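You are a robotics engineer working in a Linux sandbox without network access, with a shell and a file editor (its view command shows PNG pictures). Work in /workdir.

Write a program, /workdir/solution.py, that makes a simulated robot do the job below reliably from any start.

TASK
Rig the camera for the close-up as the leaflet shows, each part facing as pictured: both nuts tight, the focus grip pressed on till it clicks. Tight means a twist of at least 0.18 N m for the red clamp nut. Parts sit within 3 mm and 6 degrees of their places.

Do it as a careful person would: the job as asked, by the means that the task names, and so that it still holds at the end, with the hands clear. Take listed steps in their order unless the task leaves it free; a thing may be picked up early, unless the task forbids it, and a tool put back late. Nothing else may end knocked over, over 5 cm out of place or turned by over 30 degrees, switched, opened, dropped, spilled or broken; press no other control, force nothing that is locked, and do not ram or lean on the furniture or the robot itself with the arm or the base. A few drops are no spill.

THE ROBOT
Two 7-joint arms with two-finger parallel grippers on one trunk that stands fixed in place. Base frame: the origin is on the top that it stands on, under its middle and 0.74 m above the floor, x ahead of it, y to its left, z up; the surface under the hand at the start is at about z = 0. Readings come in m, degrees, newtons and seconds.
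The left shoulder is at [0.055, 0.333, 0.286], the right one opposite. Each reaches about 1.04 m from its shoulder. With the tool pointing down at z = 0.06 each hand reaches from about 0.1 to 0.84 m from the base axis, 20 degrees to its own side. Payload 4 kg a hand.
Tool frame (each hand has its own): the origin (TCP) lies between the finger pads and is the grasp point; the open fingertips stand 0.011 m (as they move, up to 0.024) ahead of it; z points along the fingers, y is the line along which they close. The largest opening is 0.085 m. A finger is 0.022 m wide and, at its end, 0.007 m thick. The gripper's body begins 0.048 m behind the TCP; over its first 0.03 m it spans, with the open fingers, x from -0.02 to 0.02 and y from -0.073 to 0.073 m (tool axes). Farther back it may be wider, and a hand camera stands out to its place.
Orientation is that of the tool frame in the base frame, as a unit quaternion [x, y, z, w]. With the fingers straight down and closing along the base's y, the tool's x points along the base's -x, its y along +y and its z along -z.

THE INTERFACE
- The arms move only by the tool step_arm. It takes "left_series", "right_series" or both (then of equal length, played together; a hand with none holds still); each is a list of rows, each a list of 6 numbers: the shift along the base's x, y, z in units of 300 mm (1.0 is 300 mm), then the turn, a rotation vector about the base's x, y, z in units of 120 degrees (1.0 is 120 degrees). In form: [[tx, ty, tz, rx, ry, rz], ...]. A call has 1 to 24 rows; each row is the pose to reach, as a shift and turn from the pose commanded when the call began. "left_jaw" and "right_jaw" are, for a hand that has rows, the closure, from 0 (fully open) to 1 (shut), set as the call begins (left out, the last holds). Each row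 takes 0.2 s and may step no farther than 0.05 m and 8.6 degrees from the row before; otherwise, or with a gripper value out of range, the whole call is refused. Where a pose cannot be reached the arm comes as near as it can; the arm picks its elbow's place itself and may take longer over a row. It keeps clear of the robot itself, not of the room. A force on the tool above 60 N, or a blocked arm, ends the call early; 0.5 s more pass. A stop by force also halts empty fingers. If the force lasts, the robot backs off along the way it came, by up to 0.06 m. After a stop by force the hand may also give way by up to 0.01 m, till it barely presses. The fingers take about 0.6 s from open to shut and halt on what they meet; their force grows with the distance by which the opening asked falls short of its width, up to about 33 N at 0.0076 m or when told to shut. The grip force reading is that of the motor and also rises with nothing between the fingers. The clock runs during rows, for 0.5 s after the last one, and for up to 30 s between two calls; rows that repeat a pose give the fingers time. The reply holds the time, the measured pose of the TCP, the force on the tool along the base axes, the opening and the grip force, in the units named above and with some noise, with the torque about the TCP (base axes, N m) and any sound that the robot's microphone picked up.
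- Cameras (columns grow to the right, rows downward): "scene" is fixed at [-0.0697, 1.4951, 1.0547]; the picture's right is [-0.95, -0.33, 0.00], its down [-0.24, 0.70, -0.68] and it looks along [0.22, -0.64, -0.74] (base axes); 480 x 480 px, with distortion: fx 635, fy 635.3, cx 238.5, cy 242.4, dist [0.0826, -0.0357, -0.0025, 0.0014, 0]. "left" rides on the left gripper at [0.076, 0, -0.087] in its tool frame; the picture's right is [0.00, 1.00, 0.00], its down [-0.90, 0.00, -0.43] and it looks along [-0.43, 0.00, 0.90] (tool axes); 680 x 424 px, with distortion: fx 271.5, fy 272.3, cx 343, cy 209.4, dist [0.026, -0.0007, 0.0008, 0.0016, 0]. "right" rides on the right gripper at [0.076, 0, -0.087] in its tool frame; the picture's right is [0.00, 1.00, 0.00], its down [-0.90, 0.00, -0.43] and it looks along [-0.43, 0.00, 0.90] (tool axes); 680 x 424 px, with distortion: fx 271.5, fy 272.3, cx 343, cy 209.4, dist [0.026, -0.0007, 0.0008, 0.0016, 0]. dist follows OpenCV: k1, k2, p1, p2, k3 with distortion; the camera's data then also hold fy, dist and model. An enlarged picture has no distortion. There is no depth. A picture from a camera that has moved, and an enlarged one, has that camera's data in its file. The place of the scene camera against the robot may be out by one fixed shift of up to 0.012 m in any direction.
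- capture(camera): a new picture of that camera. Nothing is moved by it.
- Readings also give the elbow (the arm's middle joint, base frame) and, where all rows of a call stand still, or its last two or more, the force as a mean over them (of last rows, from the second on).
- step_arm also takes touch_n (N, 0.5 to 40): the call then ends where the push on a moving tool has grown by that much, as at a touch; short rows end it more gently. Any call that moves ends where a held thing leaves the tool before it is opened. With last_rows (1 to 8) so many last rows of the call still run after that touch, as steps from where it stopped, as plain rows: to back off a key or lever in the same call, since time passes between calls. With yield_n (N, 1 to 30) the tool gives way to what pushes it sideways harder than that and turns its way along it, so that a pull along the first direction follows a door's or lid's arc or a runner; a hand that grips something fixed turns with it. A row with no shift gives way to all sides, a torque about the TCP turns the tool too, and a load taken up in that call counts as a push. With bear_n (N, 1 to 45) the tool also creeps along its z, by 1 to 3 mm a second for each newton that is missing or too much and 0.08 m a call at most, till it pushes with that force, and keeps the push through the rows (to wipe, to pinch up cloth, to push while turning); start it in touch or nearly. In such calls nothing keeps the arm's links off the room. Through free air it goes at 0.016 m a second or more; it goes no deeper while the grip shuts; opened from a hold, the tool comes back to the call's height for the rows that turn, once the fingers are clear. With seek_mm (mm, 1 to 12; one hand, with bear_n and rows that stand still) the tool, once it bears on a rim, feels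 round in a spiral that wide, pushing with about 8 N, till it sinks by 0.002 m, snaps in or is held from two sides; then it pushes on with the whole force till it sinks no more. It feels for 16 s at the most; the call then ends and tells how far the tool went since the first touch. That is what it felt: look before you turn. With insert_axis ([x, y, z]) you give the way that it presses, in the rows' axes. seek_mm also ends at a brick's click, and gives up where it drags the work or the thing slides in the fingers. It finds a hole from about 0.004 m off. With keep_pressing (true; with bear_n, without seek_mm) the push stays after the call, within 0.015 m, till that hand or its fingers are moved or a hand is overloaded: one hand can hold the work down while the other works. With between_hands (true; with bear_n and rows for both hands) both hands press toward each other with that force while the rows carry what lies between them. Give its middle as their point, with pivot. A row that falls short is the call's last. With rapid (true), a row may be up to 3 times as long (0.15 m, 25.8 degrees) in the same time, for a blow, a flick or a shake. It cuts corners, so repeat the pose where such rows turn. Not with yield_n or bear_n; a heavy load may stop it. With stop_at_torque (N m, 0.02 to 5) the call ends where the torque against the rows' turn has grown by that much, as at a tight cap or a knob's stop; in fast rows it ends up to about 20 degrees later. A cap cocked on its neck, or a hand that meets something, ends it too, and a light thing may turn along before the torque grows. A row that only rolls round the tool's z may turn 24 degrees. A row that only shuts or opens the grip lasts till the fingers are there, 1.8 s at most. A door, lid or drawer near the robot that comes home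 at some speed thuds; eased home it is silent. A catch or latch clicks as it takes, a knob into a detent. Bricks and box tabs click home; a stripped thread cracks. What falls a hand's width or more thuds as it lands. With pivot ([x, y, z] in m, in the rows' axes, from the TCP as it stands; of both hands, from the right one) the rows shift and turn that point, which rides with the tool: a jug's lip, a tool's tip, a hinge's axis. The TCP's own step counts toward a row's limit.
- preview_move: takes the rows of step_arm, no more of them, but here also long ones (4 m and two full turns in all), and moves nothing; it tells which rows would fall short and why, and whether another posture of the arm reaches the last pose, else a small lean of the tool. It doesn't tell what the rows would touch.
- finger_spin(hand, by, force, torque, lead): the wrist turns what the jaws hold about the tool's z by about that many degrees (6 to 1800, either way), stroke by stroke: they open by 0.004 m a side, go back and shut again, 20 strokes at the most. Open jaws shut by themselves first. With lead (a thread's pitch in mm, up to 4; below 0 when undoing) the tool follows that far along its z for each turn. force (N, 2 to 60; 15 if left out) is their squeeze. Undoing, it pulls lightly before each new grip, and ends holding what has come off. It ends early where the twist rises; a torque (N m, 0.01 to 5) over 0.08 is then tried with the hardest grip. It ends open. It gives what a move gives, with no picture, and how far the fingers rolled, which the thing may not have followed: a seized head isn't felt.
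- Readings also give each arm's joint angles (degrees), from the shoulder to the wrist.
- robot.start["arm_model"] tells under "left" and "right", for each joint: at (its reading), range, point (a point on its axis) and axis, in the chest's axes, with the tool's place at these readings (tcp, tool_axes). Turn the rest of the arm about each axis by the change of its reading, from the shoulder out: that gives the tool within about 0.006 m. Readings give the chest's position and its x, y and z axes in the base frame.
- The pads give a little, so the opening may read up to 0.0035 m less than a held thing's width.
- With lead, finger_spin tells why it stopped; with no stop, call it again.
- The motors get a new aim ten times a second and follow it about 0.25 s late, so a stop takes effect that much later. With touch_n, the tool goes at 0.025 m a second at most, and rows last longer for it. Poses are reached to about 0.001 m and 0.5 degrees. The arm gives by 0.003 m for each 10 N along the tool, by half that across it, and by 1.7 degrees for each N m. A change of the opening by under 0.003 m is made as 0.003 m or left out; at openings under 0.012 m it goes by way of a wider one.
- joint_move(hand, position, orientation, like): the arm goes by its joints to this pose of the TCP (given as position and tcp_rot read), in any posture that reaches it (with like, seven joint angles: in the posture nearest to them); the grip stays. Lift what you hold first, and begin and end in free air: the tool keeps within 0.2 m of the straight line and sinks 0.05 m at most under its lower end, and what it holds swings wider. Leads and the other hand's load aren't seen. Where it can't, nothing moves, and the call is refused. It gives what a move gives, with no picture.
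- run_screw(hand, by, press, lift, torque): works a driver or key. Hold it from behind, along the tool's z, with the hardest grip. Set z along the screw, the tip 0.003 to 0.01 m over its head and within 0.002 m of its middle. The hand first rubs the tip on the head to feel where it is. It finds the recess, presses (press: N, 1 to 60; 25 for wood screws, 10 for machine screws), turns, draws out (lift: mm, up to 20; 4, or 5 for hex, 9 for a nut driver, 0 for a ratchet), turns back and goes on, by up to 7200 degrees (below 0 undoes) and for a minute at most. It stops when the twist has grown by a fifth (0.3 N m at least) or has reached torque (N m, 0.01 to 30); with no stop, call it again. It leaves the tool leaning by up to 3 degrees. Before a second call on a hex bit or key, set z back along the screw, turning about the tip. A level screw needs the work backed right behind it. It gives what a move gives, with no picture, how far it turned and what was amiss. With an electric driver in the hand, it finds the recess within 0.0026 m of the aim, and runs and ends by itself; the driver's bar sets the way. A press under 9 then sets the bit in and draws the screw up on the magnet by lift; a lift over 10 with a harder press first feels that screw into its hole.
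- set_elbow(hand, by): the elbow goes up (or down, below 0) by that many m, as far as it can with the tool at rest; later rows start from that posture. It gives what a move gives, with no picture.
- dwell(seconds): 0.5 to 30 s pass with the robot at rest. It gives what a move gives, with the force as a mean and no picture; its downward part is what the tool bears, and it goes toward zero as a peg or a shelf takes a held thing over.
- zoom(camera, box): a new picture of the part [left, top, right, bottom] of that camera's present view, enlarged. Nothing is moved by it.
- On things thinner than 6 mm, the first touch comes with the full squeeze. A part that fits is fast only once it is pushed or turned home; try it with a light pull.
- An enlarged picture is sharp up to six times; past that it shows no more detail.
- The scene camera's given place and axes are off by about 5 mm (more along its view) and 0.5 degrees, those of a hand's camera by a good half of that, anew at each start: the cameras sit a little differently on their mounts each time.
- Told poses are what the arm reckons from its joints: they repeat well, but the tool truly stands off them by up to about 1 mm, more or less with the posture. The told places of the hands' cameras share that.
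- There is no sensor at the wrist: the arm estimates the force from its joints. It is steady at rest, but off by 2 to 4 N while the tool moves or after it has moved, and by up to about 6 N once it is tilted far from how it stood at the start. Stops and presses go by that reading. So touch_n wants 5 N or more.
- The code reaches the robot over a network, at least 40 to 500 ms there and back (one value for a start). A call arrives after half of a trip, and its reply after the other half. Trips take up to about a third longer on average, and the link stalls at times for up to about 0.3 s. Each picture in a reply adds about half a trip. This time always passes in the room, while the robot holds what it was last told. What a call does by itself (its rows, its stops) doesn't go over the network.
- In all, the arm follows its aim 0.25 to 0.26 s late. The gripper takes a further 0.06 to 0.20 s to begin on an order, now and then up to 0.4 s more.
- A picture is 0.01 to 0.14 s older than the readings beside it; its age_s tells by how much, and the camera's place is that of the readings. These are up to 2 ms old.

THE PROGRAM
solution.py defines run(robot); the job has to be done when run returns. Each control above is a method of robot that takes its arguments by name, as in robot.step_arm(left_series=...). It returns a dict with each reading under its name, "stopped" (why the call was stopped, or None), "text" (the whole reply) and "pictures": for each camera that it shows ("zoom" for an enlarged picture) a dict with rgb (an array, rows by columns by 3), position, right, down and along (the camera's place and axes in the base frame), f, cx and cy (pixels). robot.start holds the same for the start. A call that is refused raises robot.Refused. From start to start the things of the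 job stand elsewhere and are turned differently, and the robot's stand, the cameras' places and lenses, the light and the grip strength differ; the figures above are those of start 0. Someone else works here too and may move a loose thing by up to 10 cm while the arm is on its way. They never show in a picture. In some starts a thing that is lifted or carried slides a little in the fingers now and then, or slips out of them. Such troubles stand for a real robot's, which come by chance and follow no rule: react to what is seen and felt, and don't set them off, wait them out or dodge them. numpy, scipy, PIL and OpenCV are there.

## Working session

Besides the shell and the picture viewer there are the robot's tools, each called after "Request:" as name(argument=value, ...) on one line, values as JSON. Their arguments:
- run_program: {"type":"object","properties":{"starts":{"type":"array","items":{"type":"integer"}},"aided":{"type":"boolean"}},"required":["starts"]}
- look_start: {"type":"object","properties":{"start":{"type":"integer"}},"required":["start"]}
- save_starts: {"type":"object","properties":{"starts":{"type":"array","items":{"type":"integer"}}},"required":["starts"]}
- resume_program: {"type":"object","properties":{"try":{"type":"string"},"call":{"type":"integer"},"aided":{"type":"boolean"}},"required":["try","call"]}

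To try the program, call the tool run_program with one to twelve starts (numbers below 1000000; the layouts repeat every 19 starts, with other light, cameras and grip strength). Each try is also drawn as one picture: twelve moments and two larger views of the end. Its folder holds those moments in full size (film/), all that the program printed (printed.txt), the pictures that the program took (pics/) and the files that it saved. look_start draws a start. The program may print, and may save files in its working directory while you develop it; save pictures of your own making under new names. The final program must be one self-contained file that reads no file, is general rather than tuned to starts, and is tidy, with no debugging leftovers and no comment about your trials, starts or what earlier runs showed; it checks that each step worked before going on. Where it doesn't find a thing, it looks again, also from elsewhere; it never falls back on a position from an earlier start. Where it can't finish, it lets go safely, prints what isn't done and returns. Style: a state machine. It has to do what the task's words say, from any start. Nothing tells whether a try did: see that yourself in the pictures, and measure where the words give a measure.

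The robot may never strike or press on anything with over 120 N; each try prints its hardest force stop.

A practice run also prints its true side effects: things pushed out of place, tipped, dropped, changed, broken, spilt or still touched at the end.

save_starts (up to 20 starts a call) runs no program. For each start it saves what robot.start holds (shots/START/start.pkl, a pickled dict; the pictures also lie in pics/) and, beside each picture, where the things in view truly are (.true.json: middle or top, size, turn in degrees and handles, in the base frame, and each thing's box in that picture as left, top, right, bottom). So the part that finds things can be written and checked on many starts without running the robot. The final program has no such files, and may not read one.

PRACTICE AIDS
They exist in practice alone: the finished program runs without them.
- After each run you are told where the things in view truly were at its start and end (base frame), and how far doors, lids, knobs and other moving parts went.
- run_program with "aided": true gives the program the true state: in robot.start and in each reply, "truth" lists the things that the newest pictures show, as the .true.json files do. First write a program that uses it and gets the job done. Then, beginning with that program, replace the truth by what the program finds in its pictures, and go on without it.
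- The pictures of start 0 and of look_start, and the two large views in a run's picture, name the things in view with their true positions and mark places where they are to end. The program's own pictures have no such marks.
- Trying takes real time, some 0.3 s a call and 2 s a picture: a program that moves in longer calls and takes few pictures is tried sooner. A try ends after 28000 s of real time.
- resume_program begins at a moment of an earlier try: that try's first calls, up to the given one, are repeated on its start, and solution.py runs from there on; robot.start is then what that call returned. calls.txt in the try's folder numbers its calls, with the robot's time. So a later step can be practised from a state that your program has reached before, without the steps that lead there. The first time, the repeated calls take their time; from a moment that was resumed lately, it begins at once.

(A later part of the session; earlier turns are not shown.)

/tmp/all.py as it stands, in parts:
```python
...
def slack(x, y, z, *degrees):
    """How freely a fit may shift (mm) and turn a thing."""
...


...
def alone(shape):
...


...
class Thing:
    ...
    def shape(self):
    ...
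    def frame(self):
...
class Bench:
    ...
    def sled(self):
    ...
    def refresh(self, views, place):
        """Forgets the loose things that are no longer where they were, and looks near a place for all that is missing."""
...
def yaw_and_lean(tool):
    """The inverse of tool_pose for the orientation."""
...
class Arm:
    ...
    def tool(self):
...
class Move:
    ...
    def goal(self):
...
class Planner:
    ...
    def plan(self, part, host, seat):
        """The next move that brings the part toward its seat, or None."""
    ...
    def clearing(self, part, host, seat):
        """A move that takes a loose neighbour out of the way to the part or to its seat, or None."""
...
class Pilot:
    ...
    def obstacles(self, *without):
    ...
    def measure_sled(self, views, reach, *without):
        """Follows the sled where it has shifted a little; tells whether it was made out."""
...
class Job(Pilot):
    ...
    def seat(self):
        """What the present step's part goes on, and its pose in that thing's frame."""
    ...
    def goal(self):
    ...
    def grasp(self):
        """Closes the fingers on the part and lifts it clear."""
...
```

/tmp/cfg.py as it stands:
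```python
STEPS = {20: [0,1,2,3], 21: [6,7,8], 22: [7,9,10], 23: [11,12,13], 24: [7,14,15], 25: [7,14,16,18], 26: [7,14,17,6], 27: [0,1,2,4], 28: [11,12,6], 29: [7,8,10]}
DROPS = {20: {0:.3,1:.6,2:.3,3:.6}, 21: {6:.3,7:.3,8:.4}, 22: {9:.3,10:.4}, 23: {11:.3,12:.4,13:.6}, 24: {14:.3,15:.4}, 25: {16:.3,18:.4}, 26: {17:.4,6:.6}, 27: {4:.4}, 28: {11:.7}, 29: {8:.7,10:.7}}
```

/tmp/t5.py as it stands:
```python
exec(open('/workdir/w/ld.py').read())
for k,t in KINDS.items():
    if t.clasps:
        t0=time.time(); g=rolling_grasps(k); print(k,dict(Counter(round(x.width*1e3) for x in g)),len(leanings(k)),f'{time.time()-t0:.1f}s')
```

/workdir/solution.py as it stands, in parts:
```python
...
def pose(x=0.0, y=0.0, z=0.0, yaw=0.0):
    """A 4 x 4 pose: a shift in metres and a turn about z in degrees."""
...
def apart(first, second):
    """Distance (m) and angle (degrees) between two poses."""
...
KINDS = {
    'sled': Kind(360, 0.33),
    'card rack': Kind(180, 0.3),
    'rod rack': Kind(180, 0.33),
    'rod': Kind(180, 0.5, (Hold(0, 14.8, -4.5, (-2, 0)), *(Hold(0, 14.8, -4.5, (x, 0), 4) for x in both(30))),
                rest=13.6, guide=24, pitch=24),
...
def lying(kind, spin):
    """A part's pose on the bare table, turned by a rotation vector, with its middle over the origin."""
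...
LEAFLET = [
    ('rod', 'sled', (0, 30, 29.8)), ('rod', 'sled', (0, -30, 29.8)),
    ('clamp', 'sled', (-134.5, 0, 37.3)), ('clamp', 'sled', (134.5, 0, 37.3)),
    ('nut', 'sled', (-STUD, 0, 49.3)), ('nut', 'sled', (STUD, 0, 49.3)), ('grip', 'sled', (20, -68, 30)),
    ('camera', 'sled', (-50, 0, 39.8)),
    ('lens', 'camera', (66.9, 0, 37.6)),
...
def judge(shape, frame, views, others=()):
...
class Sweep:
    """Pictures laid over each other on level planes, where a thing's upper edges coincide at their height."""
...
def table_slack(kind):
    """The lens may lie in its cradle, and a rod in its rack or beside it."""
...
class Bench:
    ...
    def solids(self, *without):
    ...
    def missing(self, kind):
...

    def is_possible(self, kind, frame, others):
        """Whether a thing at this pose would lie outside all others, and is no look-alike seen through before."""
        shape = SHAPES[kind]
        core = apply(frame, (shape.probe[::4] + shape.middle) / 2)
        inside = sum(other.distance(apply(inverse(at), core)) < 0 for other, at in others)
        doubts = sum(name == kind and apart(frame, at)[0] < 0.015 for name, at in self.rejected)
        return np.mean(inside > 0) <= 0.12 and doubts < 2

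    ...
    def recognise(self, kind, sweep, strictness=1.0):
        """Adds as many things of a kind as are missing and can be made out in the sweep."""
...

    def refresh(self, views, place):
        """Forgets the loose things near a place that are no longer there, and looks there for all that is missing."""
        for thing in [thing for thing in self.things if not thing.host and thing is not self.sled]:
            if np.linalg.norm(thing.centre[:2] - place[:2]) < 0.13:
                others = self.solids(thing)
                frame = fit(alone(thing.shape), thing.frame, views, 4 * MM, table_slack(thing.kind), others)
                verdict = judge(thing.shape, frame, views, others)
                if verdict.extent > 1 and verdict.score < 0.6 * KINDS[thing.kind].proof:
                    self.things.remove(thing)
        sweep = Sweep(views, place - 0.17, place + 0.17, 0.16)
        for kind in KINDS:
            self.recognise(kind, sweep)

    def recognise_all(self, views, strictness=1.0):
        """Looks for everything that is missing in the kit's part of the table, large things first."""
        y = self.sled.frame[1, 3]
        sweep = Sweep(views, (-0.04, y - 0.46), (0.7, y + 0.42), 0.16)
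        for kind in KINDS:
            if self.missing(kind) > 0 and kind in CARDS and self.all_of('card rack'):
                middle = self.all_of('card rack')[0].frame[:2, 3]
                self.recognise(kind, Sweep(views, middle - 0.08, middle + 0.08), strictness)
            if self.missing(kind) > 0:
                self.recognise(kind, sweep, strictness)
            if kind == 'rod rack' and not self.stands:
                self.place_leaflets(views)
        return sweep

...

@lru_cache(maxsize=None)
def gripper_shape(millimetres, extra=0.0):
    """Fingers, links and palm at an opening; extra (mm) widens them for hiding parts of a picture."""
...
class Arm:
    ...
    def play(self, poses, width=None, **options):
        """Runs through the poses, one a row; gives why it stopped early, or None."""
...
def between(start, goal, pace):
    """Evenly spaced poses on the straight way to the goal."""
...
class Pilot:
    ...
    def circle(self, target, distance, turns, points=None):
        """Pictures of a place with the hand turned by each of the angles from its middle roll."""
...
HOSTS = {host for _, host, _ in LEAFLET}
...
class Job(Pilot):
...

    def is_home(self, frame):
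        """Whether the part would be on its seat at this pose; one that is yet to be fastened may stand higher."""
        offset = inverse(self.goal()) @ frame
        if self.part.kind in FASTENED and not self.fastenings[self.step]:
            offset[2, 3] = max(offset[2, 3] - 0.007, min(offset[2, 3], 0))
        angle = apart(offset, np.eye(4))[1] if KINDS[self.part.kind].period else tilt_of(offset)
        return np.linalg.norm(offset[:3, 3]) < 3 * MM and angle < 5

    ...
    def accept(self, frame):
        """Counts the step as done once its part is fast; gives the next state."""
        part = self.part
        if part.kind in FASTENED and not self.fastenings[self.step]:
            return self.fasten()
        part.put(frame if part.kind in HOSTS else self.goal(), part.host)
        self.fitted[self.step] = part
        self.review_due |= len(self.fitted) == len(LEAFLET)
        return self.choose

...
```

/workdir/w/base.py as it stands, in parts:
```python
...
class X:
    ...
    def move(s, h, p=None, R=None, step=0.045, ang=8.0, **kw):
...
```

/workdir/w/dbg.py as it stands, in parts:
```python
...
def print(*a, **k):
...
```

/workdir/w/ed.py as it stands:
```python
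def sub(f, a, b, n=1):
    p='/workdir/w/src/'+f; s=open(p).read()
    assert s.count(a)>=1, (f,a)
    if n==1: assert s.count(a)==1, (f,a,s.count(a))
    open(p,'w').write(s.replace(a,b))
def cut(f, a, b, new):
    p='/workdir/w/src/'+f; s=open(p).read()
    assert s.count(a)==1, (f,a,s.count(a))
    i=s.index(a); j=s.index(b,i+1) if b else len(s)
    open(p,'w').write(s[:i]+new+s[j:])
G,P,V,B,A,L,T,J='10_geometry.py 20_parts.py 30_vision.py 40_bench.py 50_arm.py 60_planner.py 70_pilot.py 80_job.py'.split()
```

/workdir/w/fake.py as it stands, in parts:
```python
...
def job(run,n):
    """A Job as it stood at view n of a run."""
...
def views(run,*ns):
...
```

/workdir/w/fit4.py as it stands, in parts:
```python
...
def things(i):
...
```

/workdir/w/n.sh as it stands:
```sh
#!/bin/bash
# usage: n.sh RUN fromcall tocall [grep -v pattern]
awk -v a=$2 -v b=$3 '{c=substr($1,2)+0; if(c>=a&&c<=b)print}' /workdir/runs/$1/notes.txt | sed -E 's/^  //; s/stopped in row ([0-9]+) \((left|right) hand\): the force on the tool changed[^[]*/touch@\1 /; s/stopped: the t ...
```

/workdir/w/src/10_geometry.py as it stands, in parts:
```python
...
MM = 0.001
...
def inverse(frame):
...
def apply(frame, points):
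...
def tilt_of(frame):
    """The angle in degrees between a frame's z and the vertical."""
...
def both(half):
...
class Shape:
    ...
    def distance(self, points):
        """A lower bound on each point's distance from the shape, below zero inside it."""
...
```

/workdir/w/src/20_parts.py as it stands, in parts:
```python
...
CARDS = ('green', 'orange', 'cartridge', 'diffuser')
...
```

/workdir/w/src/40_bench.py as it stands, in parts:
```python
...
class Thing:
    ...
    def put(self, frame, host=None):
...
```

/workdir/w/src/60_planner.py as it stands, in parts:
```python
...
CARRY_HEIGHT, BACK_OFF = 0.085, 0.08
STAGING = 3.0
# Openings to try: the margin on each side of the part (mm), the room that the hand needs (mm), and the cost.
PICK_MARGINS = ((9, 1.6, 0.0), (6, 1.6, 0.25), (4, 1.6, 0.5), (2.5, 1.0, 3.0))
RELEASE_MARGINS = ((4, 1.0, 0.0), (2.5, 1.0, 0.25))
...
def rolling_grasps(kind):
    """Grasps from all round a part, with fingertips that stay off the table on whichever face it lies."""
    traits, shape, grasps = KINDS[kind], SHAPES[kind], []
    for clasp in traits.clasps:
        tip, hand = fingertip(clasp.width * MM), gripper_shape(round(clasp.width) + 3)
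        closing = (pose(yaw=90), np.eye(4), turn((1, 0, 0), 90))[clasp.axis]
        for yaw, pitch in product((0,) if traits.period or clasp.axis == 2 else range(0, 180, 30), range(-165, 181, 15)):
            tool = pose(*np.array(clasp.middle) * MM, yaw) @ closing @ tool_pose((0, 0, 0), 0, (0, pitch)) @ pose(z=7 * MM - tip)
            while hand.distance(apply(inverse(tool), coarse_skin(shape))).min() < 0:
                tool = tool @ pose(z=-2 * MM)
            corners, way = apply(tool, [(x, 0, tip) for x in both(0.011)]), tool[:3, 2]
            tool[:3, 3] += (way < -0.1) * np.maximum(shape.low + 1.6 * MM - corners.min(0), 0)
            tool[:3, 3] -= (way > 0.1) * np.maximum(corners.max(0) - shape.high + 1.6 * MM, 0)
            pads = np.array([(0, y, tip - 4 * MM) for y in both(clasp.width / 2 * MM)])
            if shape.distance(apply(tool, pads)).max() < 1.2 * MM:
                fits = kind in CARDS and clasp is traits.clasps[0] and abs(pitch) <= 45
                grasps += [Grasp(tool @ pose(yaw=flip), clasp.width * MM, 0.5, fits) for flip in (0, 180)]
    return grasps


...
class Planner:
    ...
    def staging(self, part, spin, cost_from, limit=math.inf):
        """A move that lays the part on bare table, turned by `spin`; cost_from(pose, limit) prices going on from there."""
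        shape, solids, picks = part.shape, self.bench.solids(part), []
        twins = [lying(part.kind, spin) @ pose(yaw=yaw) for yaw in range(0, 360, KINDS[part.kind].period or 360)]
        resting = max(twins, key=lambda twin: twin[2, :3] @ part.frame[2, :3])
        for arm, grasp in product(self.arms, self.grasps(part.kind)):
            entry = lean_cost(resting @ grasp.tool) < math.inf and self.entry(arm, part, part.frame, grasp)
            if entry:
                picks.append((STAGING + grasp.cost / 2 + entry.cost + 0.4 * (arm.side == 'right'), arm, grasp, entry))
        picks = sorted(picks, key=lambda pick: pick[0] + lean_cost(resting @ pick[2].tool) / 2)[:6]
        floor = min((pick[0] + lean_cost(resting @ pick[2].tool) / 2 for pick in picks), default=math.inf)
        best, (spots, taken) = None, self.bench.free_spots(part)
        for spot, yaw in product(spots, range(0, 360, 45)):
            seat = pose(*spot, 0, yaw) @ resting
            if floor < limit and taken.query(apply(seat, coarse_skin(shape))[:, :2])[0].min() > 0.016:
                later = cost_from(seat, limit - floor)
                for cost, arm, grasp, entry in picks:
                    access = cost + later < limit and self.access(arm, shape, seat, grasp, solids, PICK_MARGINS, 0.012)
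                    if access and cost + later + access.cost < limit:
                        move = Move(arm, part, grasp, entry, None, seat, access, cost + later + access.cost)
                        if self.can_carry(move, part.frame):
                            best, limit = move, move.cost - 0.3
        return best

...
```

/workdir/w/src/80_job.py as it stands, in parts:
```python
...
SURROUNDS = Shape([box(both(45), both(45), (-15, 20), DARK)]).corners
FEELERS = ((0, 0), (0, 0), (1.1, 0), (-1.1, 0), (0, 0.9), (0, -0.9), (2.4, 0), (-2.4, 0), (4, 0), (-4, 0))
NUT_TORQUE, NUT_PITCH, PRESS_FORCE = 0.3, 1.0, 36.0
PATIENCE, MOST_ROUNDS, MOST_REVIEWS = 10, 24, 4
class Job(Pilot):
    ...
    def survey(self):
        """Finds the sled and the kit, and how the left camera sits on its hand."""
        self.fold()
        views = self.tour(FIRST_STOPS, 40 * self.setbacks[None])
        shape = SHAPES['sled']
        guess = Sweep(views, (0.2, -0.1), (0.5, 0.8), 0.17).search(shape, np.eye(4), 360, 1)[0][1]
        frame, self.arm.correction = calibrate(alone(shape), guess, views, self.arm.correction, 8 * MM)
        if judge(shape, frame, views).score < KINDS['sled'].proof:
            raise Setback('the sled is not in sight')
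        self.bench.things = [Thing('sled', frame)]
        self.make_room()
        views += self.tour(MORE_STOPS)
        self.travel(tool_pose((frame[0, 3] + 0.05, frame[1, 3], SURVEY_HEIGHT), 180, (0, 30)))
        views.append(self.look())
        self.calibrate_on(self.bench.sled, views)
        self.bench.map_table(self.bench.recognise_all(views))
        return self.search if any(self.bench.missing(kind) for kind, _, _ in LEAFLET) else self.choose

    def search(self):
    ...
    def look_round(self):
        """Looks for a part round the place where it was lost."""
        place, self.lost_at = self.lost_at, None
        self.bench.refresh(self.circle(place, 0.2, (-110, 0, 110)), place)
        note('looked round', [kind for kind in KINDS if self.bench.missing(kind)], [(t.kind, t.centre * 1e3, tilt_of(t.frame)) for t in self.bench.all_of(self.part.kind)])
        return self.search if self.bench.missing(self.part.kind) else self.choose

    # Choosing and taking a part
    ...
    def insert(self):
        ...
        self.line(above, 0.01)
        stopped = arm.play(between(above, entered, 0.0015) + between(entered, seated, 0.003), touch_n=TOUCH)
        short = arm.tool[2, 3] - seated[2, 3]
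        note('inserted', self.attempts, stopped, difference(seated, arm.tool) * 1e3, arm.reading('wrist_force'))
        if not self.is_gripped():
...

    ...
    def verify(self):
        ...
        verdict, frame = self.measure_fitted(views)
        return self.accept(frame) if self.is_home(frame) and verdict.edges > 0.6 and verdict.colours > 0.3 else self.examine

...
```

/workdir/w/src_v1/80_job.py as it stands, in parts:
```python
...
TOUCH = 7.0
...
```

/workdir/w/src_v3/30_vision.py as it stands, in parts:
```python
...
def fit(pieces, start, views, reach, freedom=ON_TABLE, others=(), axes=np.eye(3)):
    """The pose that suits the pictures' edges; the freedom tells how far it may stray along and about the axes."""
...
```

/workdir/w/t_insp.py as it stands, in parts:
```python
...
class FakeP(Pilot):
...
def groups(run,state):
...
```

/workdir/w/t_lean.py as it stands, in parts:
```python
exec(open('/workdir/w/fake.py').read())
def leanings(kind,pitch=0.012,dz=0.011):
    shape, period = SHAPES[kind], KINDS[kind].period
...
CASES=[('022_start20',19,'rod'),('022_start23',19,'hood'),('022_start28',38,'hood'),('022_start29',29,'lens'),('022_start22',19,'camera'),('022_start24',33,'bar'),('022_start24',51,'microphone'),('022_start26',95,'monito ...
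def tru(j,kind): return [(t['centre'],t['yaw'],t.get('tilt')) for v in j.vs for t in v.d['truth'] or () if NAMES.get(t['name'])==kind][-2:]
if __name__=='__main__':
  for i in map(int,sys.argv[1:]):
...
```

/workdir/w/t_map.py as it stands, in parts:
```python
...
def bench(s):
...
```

```bash
cd /workdir; cat > /tmp/e3.py <<'EOF'
exec(open('/workdir/w/ed.py').read())
sub(L,"""            pads = np.array([(0, y, tip - 4 * MM) for y in both(clasp.width / 2 * MM)])
            if shape.distance(apply(tool, pads)).max() < 1.2 * MM:
""","""            pads = [apply(tool, PAD_POINTS + (0, y, tip)) for y in both(clasp.width / 2 * MM)]
            if min((shape.distance(pad) < 1.2 * MM).sum() for pad in pads) >= (1 if kind in CARDS else 7):
""")
sub(L,"STAGING = 3.0\n","STAGING = 3.0\nPAD_POINTS = np.array(list(product(range(-10, 11, 5), [0], range(-13, 0, 3)))) * MM\n")
EOF
python3 /tmp/e3.py; python3 /tmp/t5.py | tr '\n' ';'; cat > /tmp/t6.py <<'EOF'
exec(open('/workdir/w/t_lean.py').read().rsplit("if __name__",1)[0].replace('def leanings','def old_leanings'))
for i in map(int,sys.argv[1:]):
    run,n,kind=CASES[i]; j=job(run,n); j.vs=vs=views(run,n,n+1,n+2); b=j.bench; t0=time.time(); before=list(b.things)
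    place=np.mean([apply(v.tool,(0,0,-v.tool[2,3]/v.tool[2,2])) for v in vs],0)
    b.refresh(vs,place); t1=time.time()
    new=[t for t in b.things if t not in before]
    print(run,kind,f'{t1-t0:.0f}s gone',[t.kind for t in before if t not in b.things],'new',[(t.kind,(t.centre*1e3).round().tolist(),round(tilt_of(t.frame))) for t in new],tru(j,kind)[-1:],flush=True)
    for part in [t for t in new if t.kind==kind]:
        seq=[]
        for rep in range(5):
            m=j.planner.plan(part,*j.seat()) or j.planner.clearing(part,*j.seat())
            if not m: seq.append('NONE'); break
            seq.append(f"{m.part.kind[:3]}:{m.arm.side[0]} w{m.grasp.width*1e3:.0f} {180-tilt_of(m.part.frame@m.grasp.tool):.0f}/{180-tilt_of(m.goal@m.grasp.tool):.0f}")
            if m.host: break
            m.part.put(m.goal)
        print('    ',seq,f'{time.time()-t1:.0f}s',flush=True)
EOF
(python3 /tmp/t6.py 0 1 4 6 8 > /tmp/o1.txt 2>&1 &  python3 /tmp/t6.py 3 2 5 7 9 > /tmp/o2.txt 2>&1; wait); cat /tmp/o1.txt /tmp/o2.txt
```

```text
rod {15: 88} 35 0.0s;camera {58: 48, 70: 34, 72: 48} 641 0.1s;hood {48: 48, 76: 48, 78: 48} 299 0.0s;lens {48: 48, 63: 48} 44 0.0s;bar {26: 96} 558 0.0s;floodlight {54: 48, 46: 48, 37: 80} 461 0.0s;battery {21: 48, 37: 48, 50: 48} 191 0.0s;microphone {64: 48, 24: 124, 41: 48} 545 0.0s;monitor {68: 48, 22: 48, 52: 48} 603 0.0s;clamp {24: 48} 345 0.0s;grip {31: 288, 20: 48} 45 0.0s;nut {29: 288, 18: 48} 45 0.0s;green {60: 96} 379 0.0s;orange {60: 96} 379 0.0s;cartridge {24: 96, 36: 48} 220 0.0s;diffuser {44: 96, 60: 48} 257 0.0s;022_start20 rod 11s gone [] new [('rod', [429.0, 108.0, 40.0], 6), ('rod rack', [476.0, 60.0, 6.0], 0)] [([0.499, 0.06, 0.013], -90.0, 10)]
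     ['rod:l w15 6/0'] 1s
022_start23 hood 33s gone [] new [('hood', [418.0, 221.0, 50.0], 46)] [([0.418, 0.221, 0.05], 35.0, 47)]
     ['hoo:r w76 35/12'] 3s
022_start22 camera 84s gone ['lens'] new [('camera', [242.0, 474.0, 29.0], 90)] [([0.241, 0.473, 0.029], -68.0, 90)]
     ['cam:r w72 45/45', 'cam:l w58 54/36'] 27s
022_start24 microphone 104s gone [] new [('microphone', [292.0, -127.0, 20.0], 0)] [([0.292, -0.125, 0.021], -21.0, 0)]
     ['mic:l w24 12/12'] 1s
022_start27 nut 1s gone [] new [('nut', [228.0, 334.0, 9.0], 0)] []
     ['nut:r w29 0/0'] 3s
022_start29 lens 14s gone [] new [('lens', [434.0, 207.0, 35.0], 1)] [([0.433, 0.208, 0.035], -90.0, 2)]
     ['len:l w63 1/0', 'len:l w48 0/0'] 3s
022_start28 hood 32s gone [] new [('hood', [273.0, 161.0, 33.0], 87)] [([0.272, 0.161, 0.033], -178.0, 94)]
     ['hoo:l w76 28/60', 'hoo:l w48 12/12'] 9s
022_start24 bar 61s gone ['grip'] new [('bar', [273.0, -188.0, 13.0], 0)] [([0.273, -0.188, 0.013], -134.0, 0)]
     ['bar:l w26 0/0'] 1s
022_start26 monitor 37s gone ['microphone'] new [('monitor', [163.0, -14.0, 11.0], 90), ('microphone', [284.0, -148.0, 20.0], 0)] [([0.163, -0.014, 0.011], -31.0, 90)]
     ['mon:l w68 0/0', 'mon:l w68 45/45', 'mon:l w22 0/0'] 17s
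022_start26 grip 6s gone [] new [('rod rack', [476.0, 160.0, 6.0], 0)] []
```

```bash
cd /workdir; w/n.sh 022_start26 0 260 'load|sled 0|in hand' | cut -c1-150 | head -40; python3 w/show.py 022_start26 16 17 18 19 20 21
```

```text
c41 v16 calibrated left sled [1.3 -2.3 -0.1 -3.6 0.9 -3.2] [369.9 160.2 0] -89.867
c41 v16 == t=100 step 6 grip left l0/0 tilt 0/0 w31 open 49/39 cost 0.0 
c43 v17 inspect [e0.95 c0.64 x1.0 s0.64] [e0.95 c0.64 x1.0 s0.64] (0.0005 1.236) [266 -229.8 0]
c46 v17 gripped None 0.0319 37.400 [-0.4 0.4 0 2 2 0.3]
c52 v18 !! carry: TEST DROP of the grip
c59 v21 looked round ['grip'] []
c85 v32 searched []
c85 v32 == t=238 step 6 grip left l30/60 tilt 90/0 w31 open 49/49 cost 9.0 STAGE
c91 v34 inspect [e0.58 c0.70 x2.0 s0.44] [e0.67 c0.65 x1.0 s0.46] (0.0014 2.260) [315.2 -255.4 15.7]
c93 v34 !! grasp: the fingers met something on their way to the grip
c112 v40 calibrated right grip [1.3 -1.1 -0.2 -3 1.5 0.2] [314.7 -255.2 15.7] 35.699
c112 v40 == t=324 step 6 grip right l30/60 tilt 90/0 w31 open 49/49 cost 10.1 STAGE
c116 v42 inspect [e0.66 c0.70 x2.0 s0.49] [e0.72 c0.64 x1.0 s0.49] (0.0001 0.442) [314.9 -255.3 15.7]
c118 v42 !! grasp: the fingers met something on their way to the grip
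c121 v42 == t=356 step 6 grip left l0/0 tilt 90/90 w31 open 49/49 cost 6.1 STAGE
c127 v44 inspect [e0.67 c0.63 x2.0 s0.47] [e0.80 c0.55 x1.0 s0.50] (0.0006 0.203) [315.5 -255.1 15.9]
c130 v44 gripped None 0.0312 38.200 [0.7 -2.7 5.4 -14.2 -2.1 3.9]
c139 v47 inserted 0 it touched something [0.1 -0.6 5.4 1.9 -3.3 -5.2] [1.0, -0.4, 1.2]
c141 v47 == t=401 step 6 grip left l45/45 tilt 90/0 w31 open 49/49 cost 6.5 STAGE
c145 v49 inspect [e0.75 c0.64 x2.0 s0.53] [e0.78 c0.73 x1.0 s0.57] (0.0034 3.254) [132.5 -59.2 17.7]
c145 v49 == t=413 step 6 grip left l48/45 tilt 93/0 w31 open 49/49 cost 6.8 STAGE
c150 v51 inspect [e0.68 c0.76 x2.0 s0.54] [e0.61 c0.84 x1.0 s0.50] (0.0005 0.0729) [132.6 -58.8 17.5]
c153 v51 gripped None 0.0312 37.900 [0.5 -0.3 -0.4 1.1 -1.4 -4]
c163 v54 inserted 0 None [0.2 0 2.1 5.2 3.2 -3.8] [1.3, 0.2, 3.9]
c165 v54 == t=465 step 6 grip left l0/0 tilt 0/0 w31 open 49/39 cost 0.0 
c167 v55 inspect [e0.91 c0.91 x1.0 s0.78] [e0.91 c0.91 x1.0 s0.78] (0.0009 0.861) [139.6 -60.5 0.1]
c170 v55 gripped None 0.0312 37.400 [-0.4 -0.1 -0.1 0 0 2]
c181 v59 inserted 0 it touched something [-0.3 -0.6 8.3 -3.5 1.3 0.2] [-0.1, -1.6, 0.0]
c186 v60 inserted 1 it touched something [-0.1 -0.6 8 -2.8 1.8 0.9] [0.1, -0.9, 0.3]
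c191 v61 inserted 2 it touched something [-0.1 -1.1 9.4 -2.7 2.4 0.8] [0.5, -0.3, 0.9]
c196 v62 inserted 3 it touched something [0.2 -0.2 8.3 2.9 0.2 -2.6] [-0.5, 0.6, 1.6]
c201 v63 inserted 4 it touched something [-0.5 -0.4 9.1 3.1 0.8 -2.9] [-0.6, -0.3, 1.0]
c206 v64 inserted 5 None [0.1 -0.8 0 2.2 -2.9 4.4] [2.4, -1.1, 0.5]
c207 v65 settle 0.228
c210 v66 appraise [e0.90 c0.73 x1.0 s0.66] [0.1 -0.3 1.6] [e0.94 c0.72 x1.0 s0.69] [0 -0.5 1.9] 1.015
c213 v66 HEARD press heard: snap | touch@19 
c213 v66 pressed it touched something [0.5 -0.4 0.6 0 -2.8 3.6] [-0.6, -0.4, 1.9]  snap
c215 v67 appraise [e0.89 c0.69 x1.0 s0.63] [0.2 -0.1 0.5] [e0.93 c0.69 x1.0 s0.66] [0.3 -0.3 0.4] 1.195
c215 v67 == t=555 step 7 camera left l36/36 tilt 0/0 w58 open 76/66 cost 1.9 
c219 v69 inspect [e0.83 c0.75 x2.0 s0.65] [e0.87 c0.87 x1.0 s0.72] (0.0009 0.510) [114.4 436.3 0.7]
```

View /workdir/w/a.png

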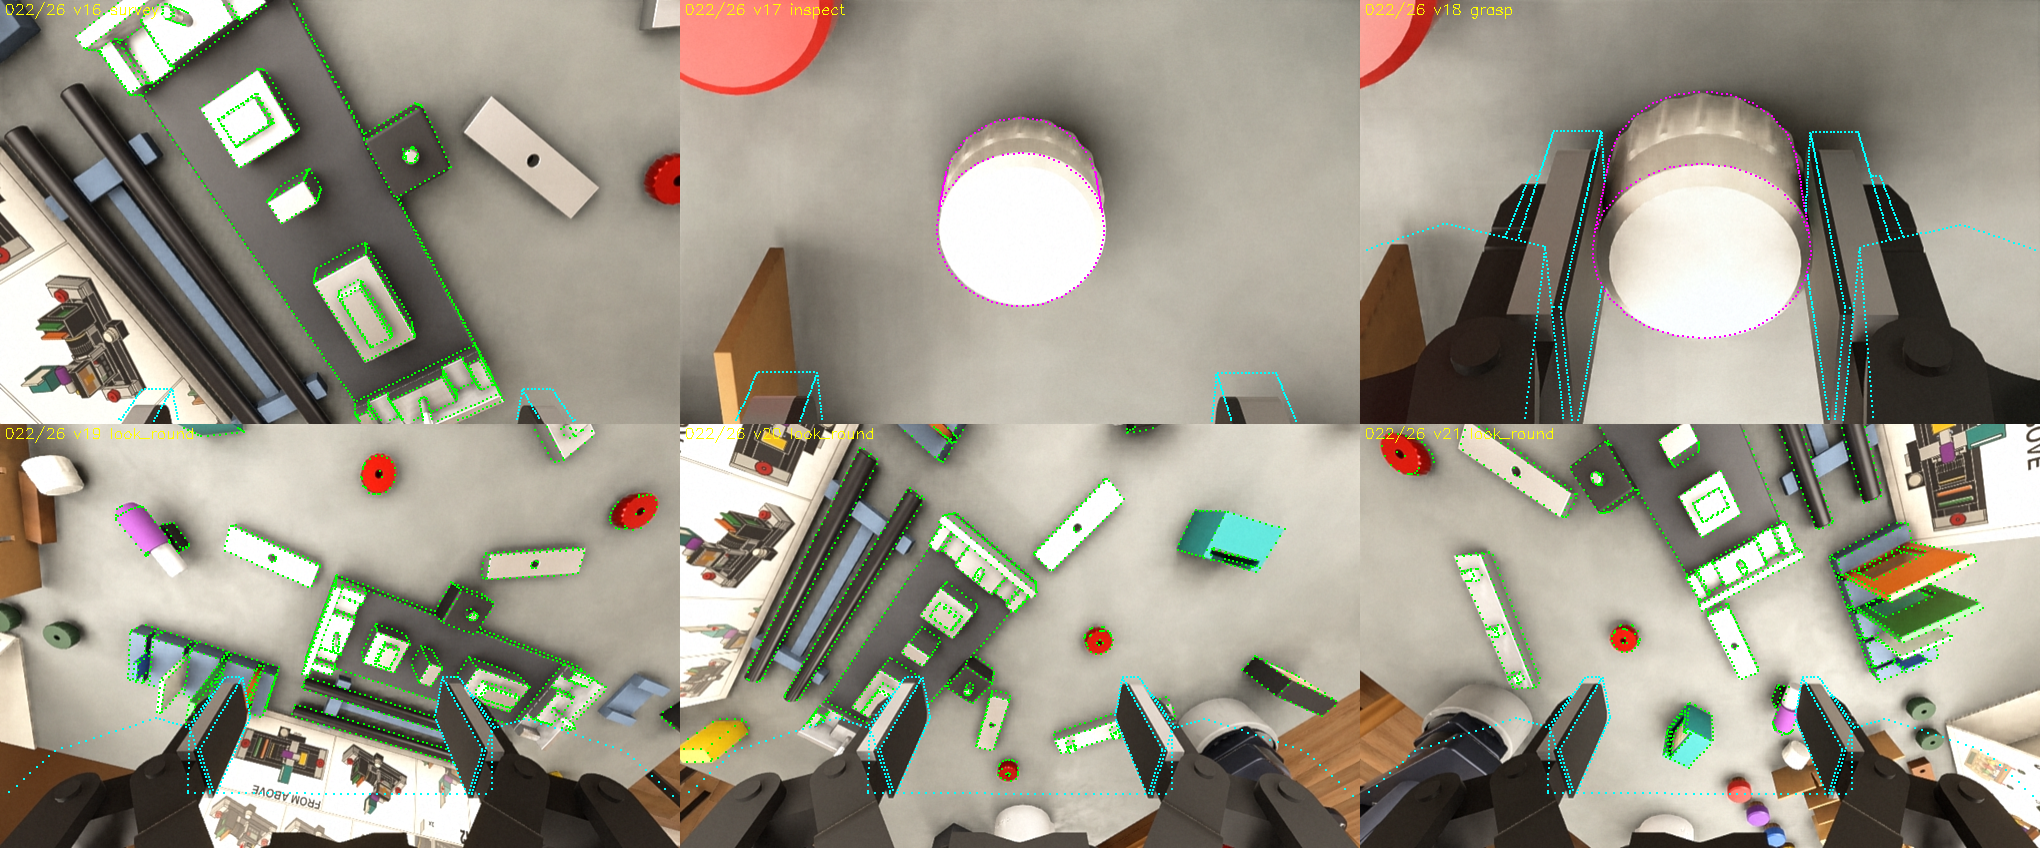

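```bash
cd /workdir; for r in runs/021_start* runs/022_start*; do awk -v r=${r#runs/} '/== t=/{k=$7" "$8; st=($0~/STAGE/)} /inserted/{ if(!st){ n[k]=$4; last=k; if($4>0) m[k]=$4} } END{s=""; for(x in m) s=s" | "x" "m[x]; print r, s}' $r/notes.txt; done; grep -h "== t=" runs/021_start1/notes.txt | head -3
```

```text
021_start0  | clamp left 3 | nut left 9
021_start1  | microphone left 8 | nut left 1
021_start2  | grip left 5
021_start3  | clamp left 9 | nut left 9
021_start4 
021_start5  | clamp left 5
021_start7  | cartridge left 1 | microphone left 2
021_start8 
022_start20 
022_start21  | grip left 3
022_start22 
022_start23 
022_start24 
022_start25 
022_start26  | grip left 5
022_start27 
022_start28  | grip right 5
022_start29 
  c38 v15 == t=78 step 0 rod left p0 w15 open 33/23 cost 0.0 
  c61 v23 == t=141 step 1 rod left p0 w15 open 23/20 cost 1.0 
  c83 v31 == t=177 step 2 clamp left p0 w24 open 42/32 cost 0.1 
```

```bash
cd /workdir; cat > /tmp/t7.py <<'EOF'
exec(open('/workdir/w/t_insp.py').read().rsplit("if __name__",1)[0])
for run in sorted(glob.glob('runs/02[12]_start*')):
    run=run[5:]
    for g in groups(run,'verify'):
        p=FakeP(g[-1]); part=p.part
        if part.kind!='grip': continue
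        p.measure_sled(g,3*MM,part); sl=p.bench.sled.frame
        f=fit(alone(part.shape),part.frame,g[-1:],3*MM,slack(3,3,.05,.05,.05,1),p.obstacles(part))
        print(run,g[0].n,len(g),g[0].d['side'],(inverse(sl)@f)[:3,3]*1e3,'tool yaw in sled',round(yaw_and_lean(inverse(sl)@g[-1].tool)[0]))
EOF
python3 /tmp/t7.py
```

```text
021_start1 70 1 left [ 19.752 -68.579  30.002] tool yaw in sled 0
021_start2 76 1 left [ 20.03  -68.598  30.001] tool yaw in sled 0
021_start7 74 1 left [ 20.297 -68.041  30.   ] tool yaw in sled 0
022_start21 41 2 left [ 20.234 -67.979  29.999] tool yaw in sled 0
022_start26 66 2 left [ 20.525 -67.862  29.999] tool yaw in sled 0
022_start28 33 2 right [ 20.079 -68.313  30.001] tool yaw in sled 30
```

```bash
cd /workdir; cat > /tmp/e4.py <<'EOF'
exec(open('/workdir/w/ed.py').read())
cut(B,"    def refresh(","    def recognise_all(",'''    def refresh(self, views, place, knocked):
        """Forgets the loose parts near a place that are no longer there, and looks there for all that is missing."""
        for part in [thing for thing in self.things if not thing.host and KINDS[thing.kind].holds]:
            if np.abs(part.centre - place)[:2].max() < 0.18:
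                others = self.solids(part)
                frame = fit(alone(part.shape), part.frame, views, 4 * MM, table_slack(part.kind), others)
                verdict = judge(part.shape, frame, views, others)
                if verdict.extent > 1 and verdict.score < 0.6 * KINDS[part.kind].proof:
                    self.things.remove(part)
                    self.fallen |= {part.kind} if knocked else set()
        sweep = Sweep(views, place - 0.18, place + 0.18, 0.16)
        for kind in KINDS:
            self.recognise(kind, sweep, askew=kind in self.fallen)

''')
sub(J,"self.bench.refresh(self.circle(place, 0.2, (-110, 0, 110)), place)","self.bench.refresh(self.circle(place, 0.2, (-110, 0, 110)), place, self.review_due)")
sub(J,"        return self.search if self.bench.missing(self.part.kind) else self.choose\n","        return self.search if self.bench.lacks_parts() else self.choose\n")
sub(J,"        return self.search if any(self.bench.missing(kind) for kind, _, _ in LEAFLET) else self.choose\n","        return self.search if self.bench.lacks_parts() else self.choose\n")
sub(B,"    def is_possible(",'''    def lacks_parts(self):
        return any(self.missing(kind) for kind, _, _ in LEAFLET)

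    def is_possible(''')
sub(J,"""        stopped = arm.play(between(above, entered, 0.0015) + between(entered, seated, 0.003), touch_n=TOUCH)
""","""        force = PIN_TOUCH if self.move.host and self.part.kind in PINNED else TOUCH
        stopped = arm.play(between(above, entered, 0.0015) + between(entered, seated, 0.003), touch_n=force)
""")
sub(J,"""FEELERS = ((0, 0), (0, 0), (1.1, 0), (-1.1, 0), (0, 0.9), (0, -0.9), (2.4, 0), (-2.4, 0), (4, 0), (-4, 0))
""","""PINNED, PIN_TOUCH = ('clamp', 'nut', 'grip'), 15.0
FEELERS = ((0, 0), (0, 0), (1.1, 0), (-1.1, 0), (0, -0.9), (0, 0.9), (2.4, 0), (-2.4, 0), (1.2, -1.2), (-1.2, 1.2),
           (-1.2, -1.2), (1.2, 1.2), (4, 0), (-4, 0))
""")
sub(J,"verdict.edges > 0.6 and verdict.colours > 0.3 else self.examine","verdict.edges > 0.62 and verdict.score > 0.36 else self.examine")
EOF
python3 /tmp/e4.py; echo "" > /tmp/cfg.py; w/build.sh w/dbg.py /tmp/cfg.py; python3 w/lint.py solution.py | grep -v long | head; grep -n "def choose" -A32 w/src/80_job.py
```

```text
unused: ['_']
93:    def choose(self):
94-        """Plans the next move toward the leaflet's first open step."""
95-        if self.lost_at is not None:
96-            return self.look_round
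97-        if self.review_due and self.reviews < MOST_REVIEWS:
98-            return self.review
99-        self.step = next((step for step in range(len(LEAFLET)) if step not in self.fitted), None)
100-        self.rounds[self.step] += 1
101-        if self.step is None or self.rounds[self.step] > MOST_ROUNDS:
102-            return self.finish
103-        parts = self.candidates()
104-        if not parts:
105-            return self.search
106-        for self.part in parts:
107-            if self.is_home(self.part.frame):
108-                self.part.put(self.goal(), self.seat()[0])
109-                return self.examine
110-        moves = [move for move in (self.planner.plan(part, *self.seat()) for part in parts) if move]
111-        if not moves and self.setbacks[self.step]:
112-            moves = [move for move in (self.planner.clearing(part, *self.seat()) for part in parts) if move]
113-        if not moves:
114-            self.planner.failed.clear()
115-            if self.part.host:
116-                self.part.put(self.goal(), self.part.host)
117-            else:
118-                self.lose(self.part.centre, False)
119-            raise Setback(f'no hand can take the {self.part.kind}')
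120-        self.move = min(moves, key=lambda move: move.cost)
121-        self.part = self.move.part
122-        self.use(self.move.arm)
123-        if not self.arm.calibrated:
124-            self.calibrate_on(self.bench.sled if self.move.host else self.part)
125-        return self.inspect
```

```bash
cd /workdir; cat > /tmp/e5.py <<'EOF'
exec(open('/workdir/w/ed.py').read())
sub(P,"@lru_cache(maxsize=None)\ndef leanings(",'''def twins(kind, frame):
    """The poses in which a part looks the same as in this one."""
    return [frame @ pose(yaw=yaw) for yaw in range(0, 360, KINDS[kind].period or 360)]


@lru_cache(maxsize=None)
def leanings(''')
sub(L,"""        twins = [lying(part.kind, spin) @ pose(yaw=yaw) for yaw in range(0, 360, KINDS[part.kind].period or 360)]
        resting = max(twins, key=lambda twin: twin[2, :3] @ part.frame[2, :3])
""","""        resting = max(twins(part.kind, lying(part.kind, spin)), key=lambda twin: twin[2, :3] @ part.frame[2, :3])
""")
sub(J,"""        offset = inverse(self.goal()) @ frame
""","""        offset = inverse(self.goal()) @ self.toward_goal(frame)
""")
sub(J,"""    def is_home(self, frame):""",'''    def toward_goal(self, frame):
        return min(twins(self.part.kind, frame), key=lambda twin: apart(twin, self.goal())[1])

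    def is_home(self, frame):''')
sub(J,"part.put(frame if part.kind in HOSTS else self.goal(), part.host)","part.put(self.toward_goal(frame) if part.kind in HOSTS else self.goal(), part.host)")
EOF
python3 /tmp/e5.py; w/build.sh w/dbg.py /tmp/cfg.py; python3 w/lint.py solution.py | grep -v long | head
```

```text
unused: ['_']
```

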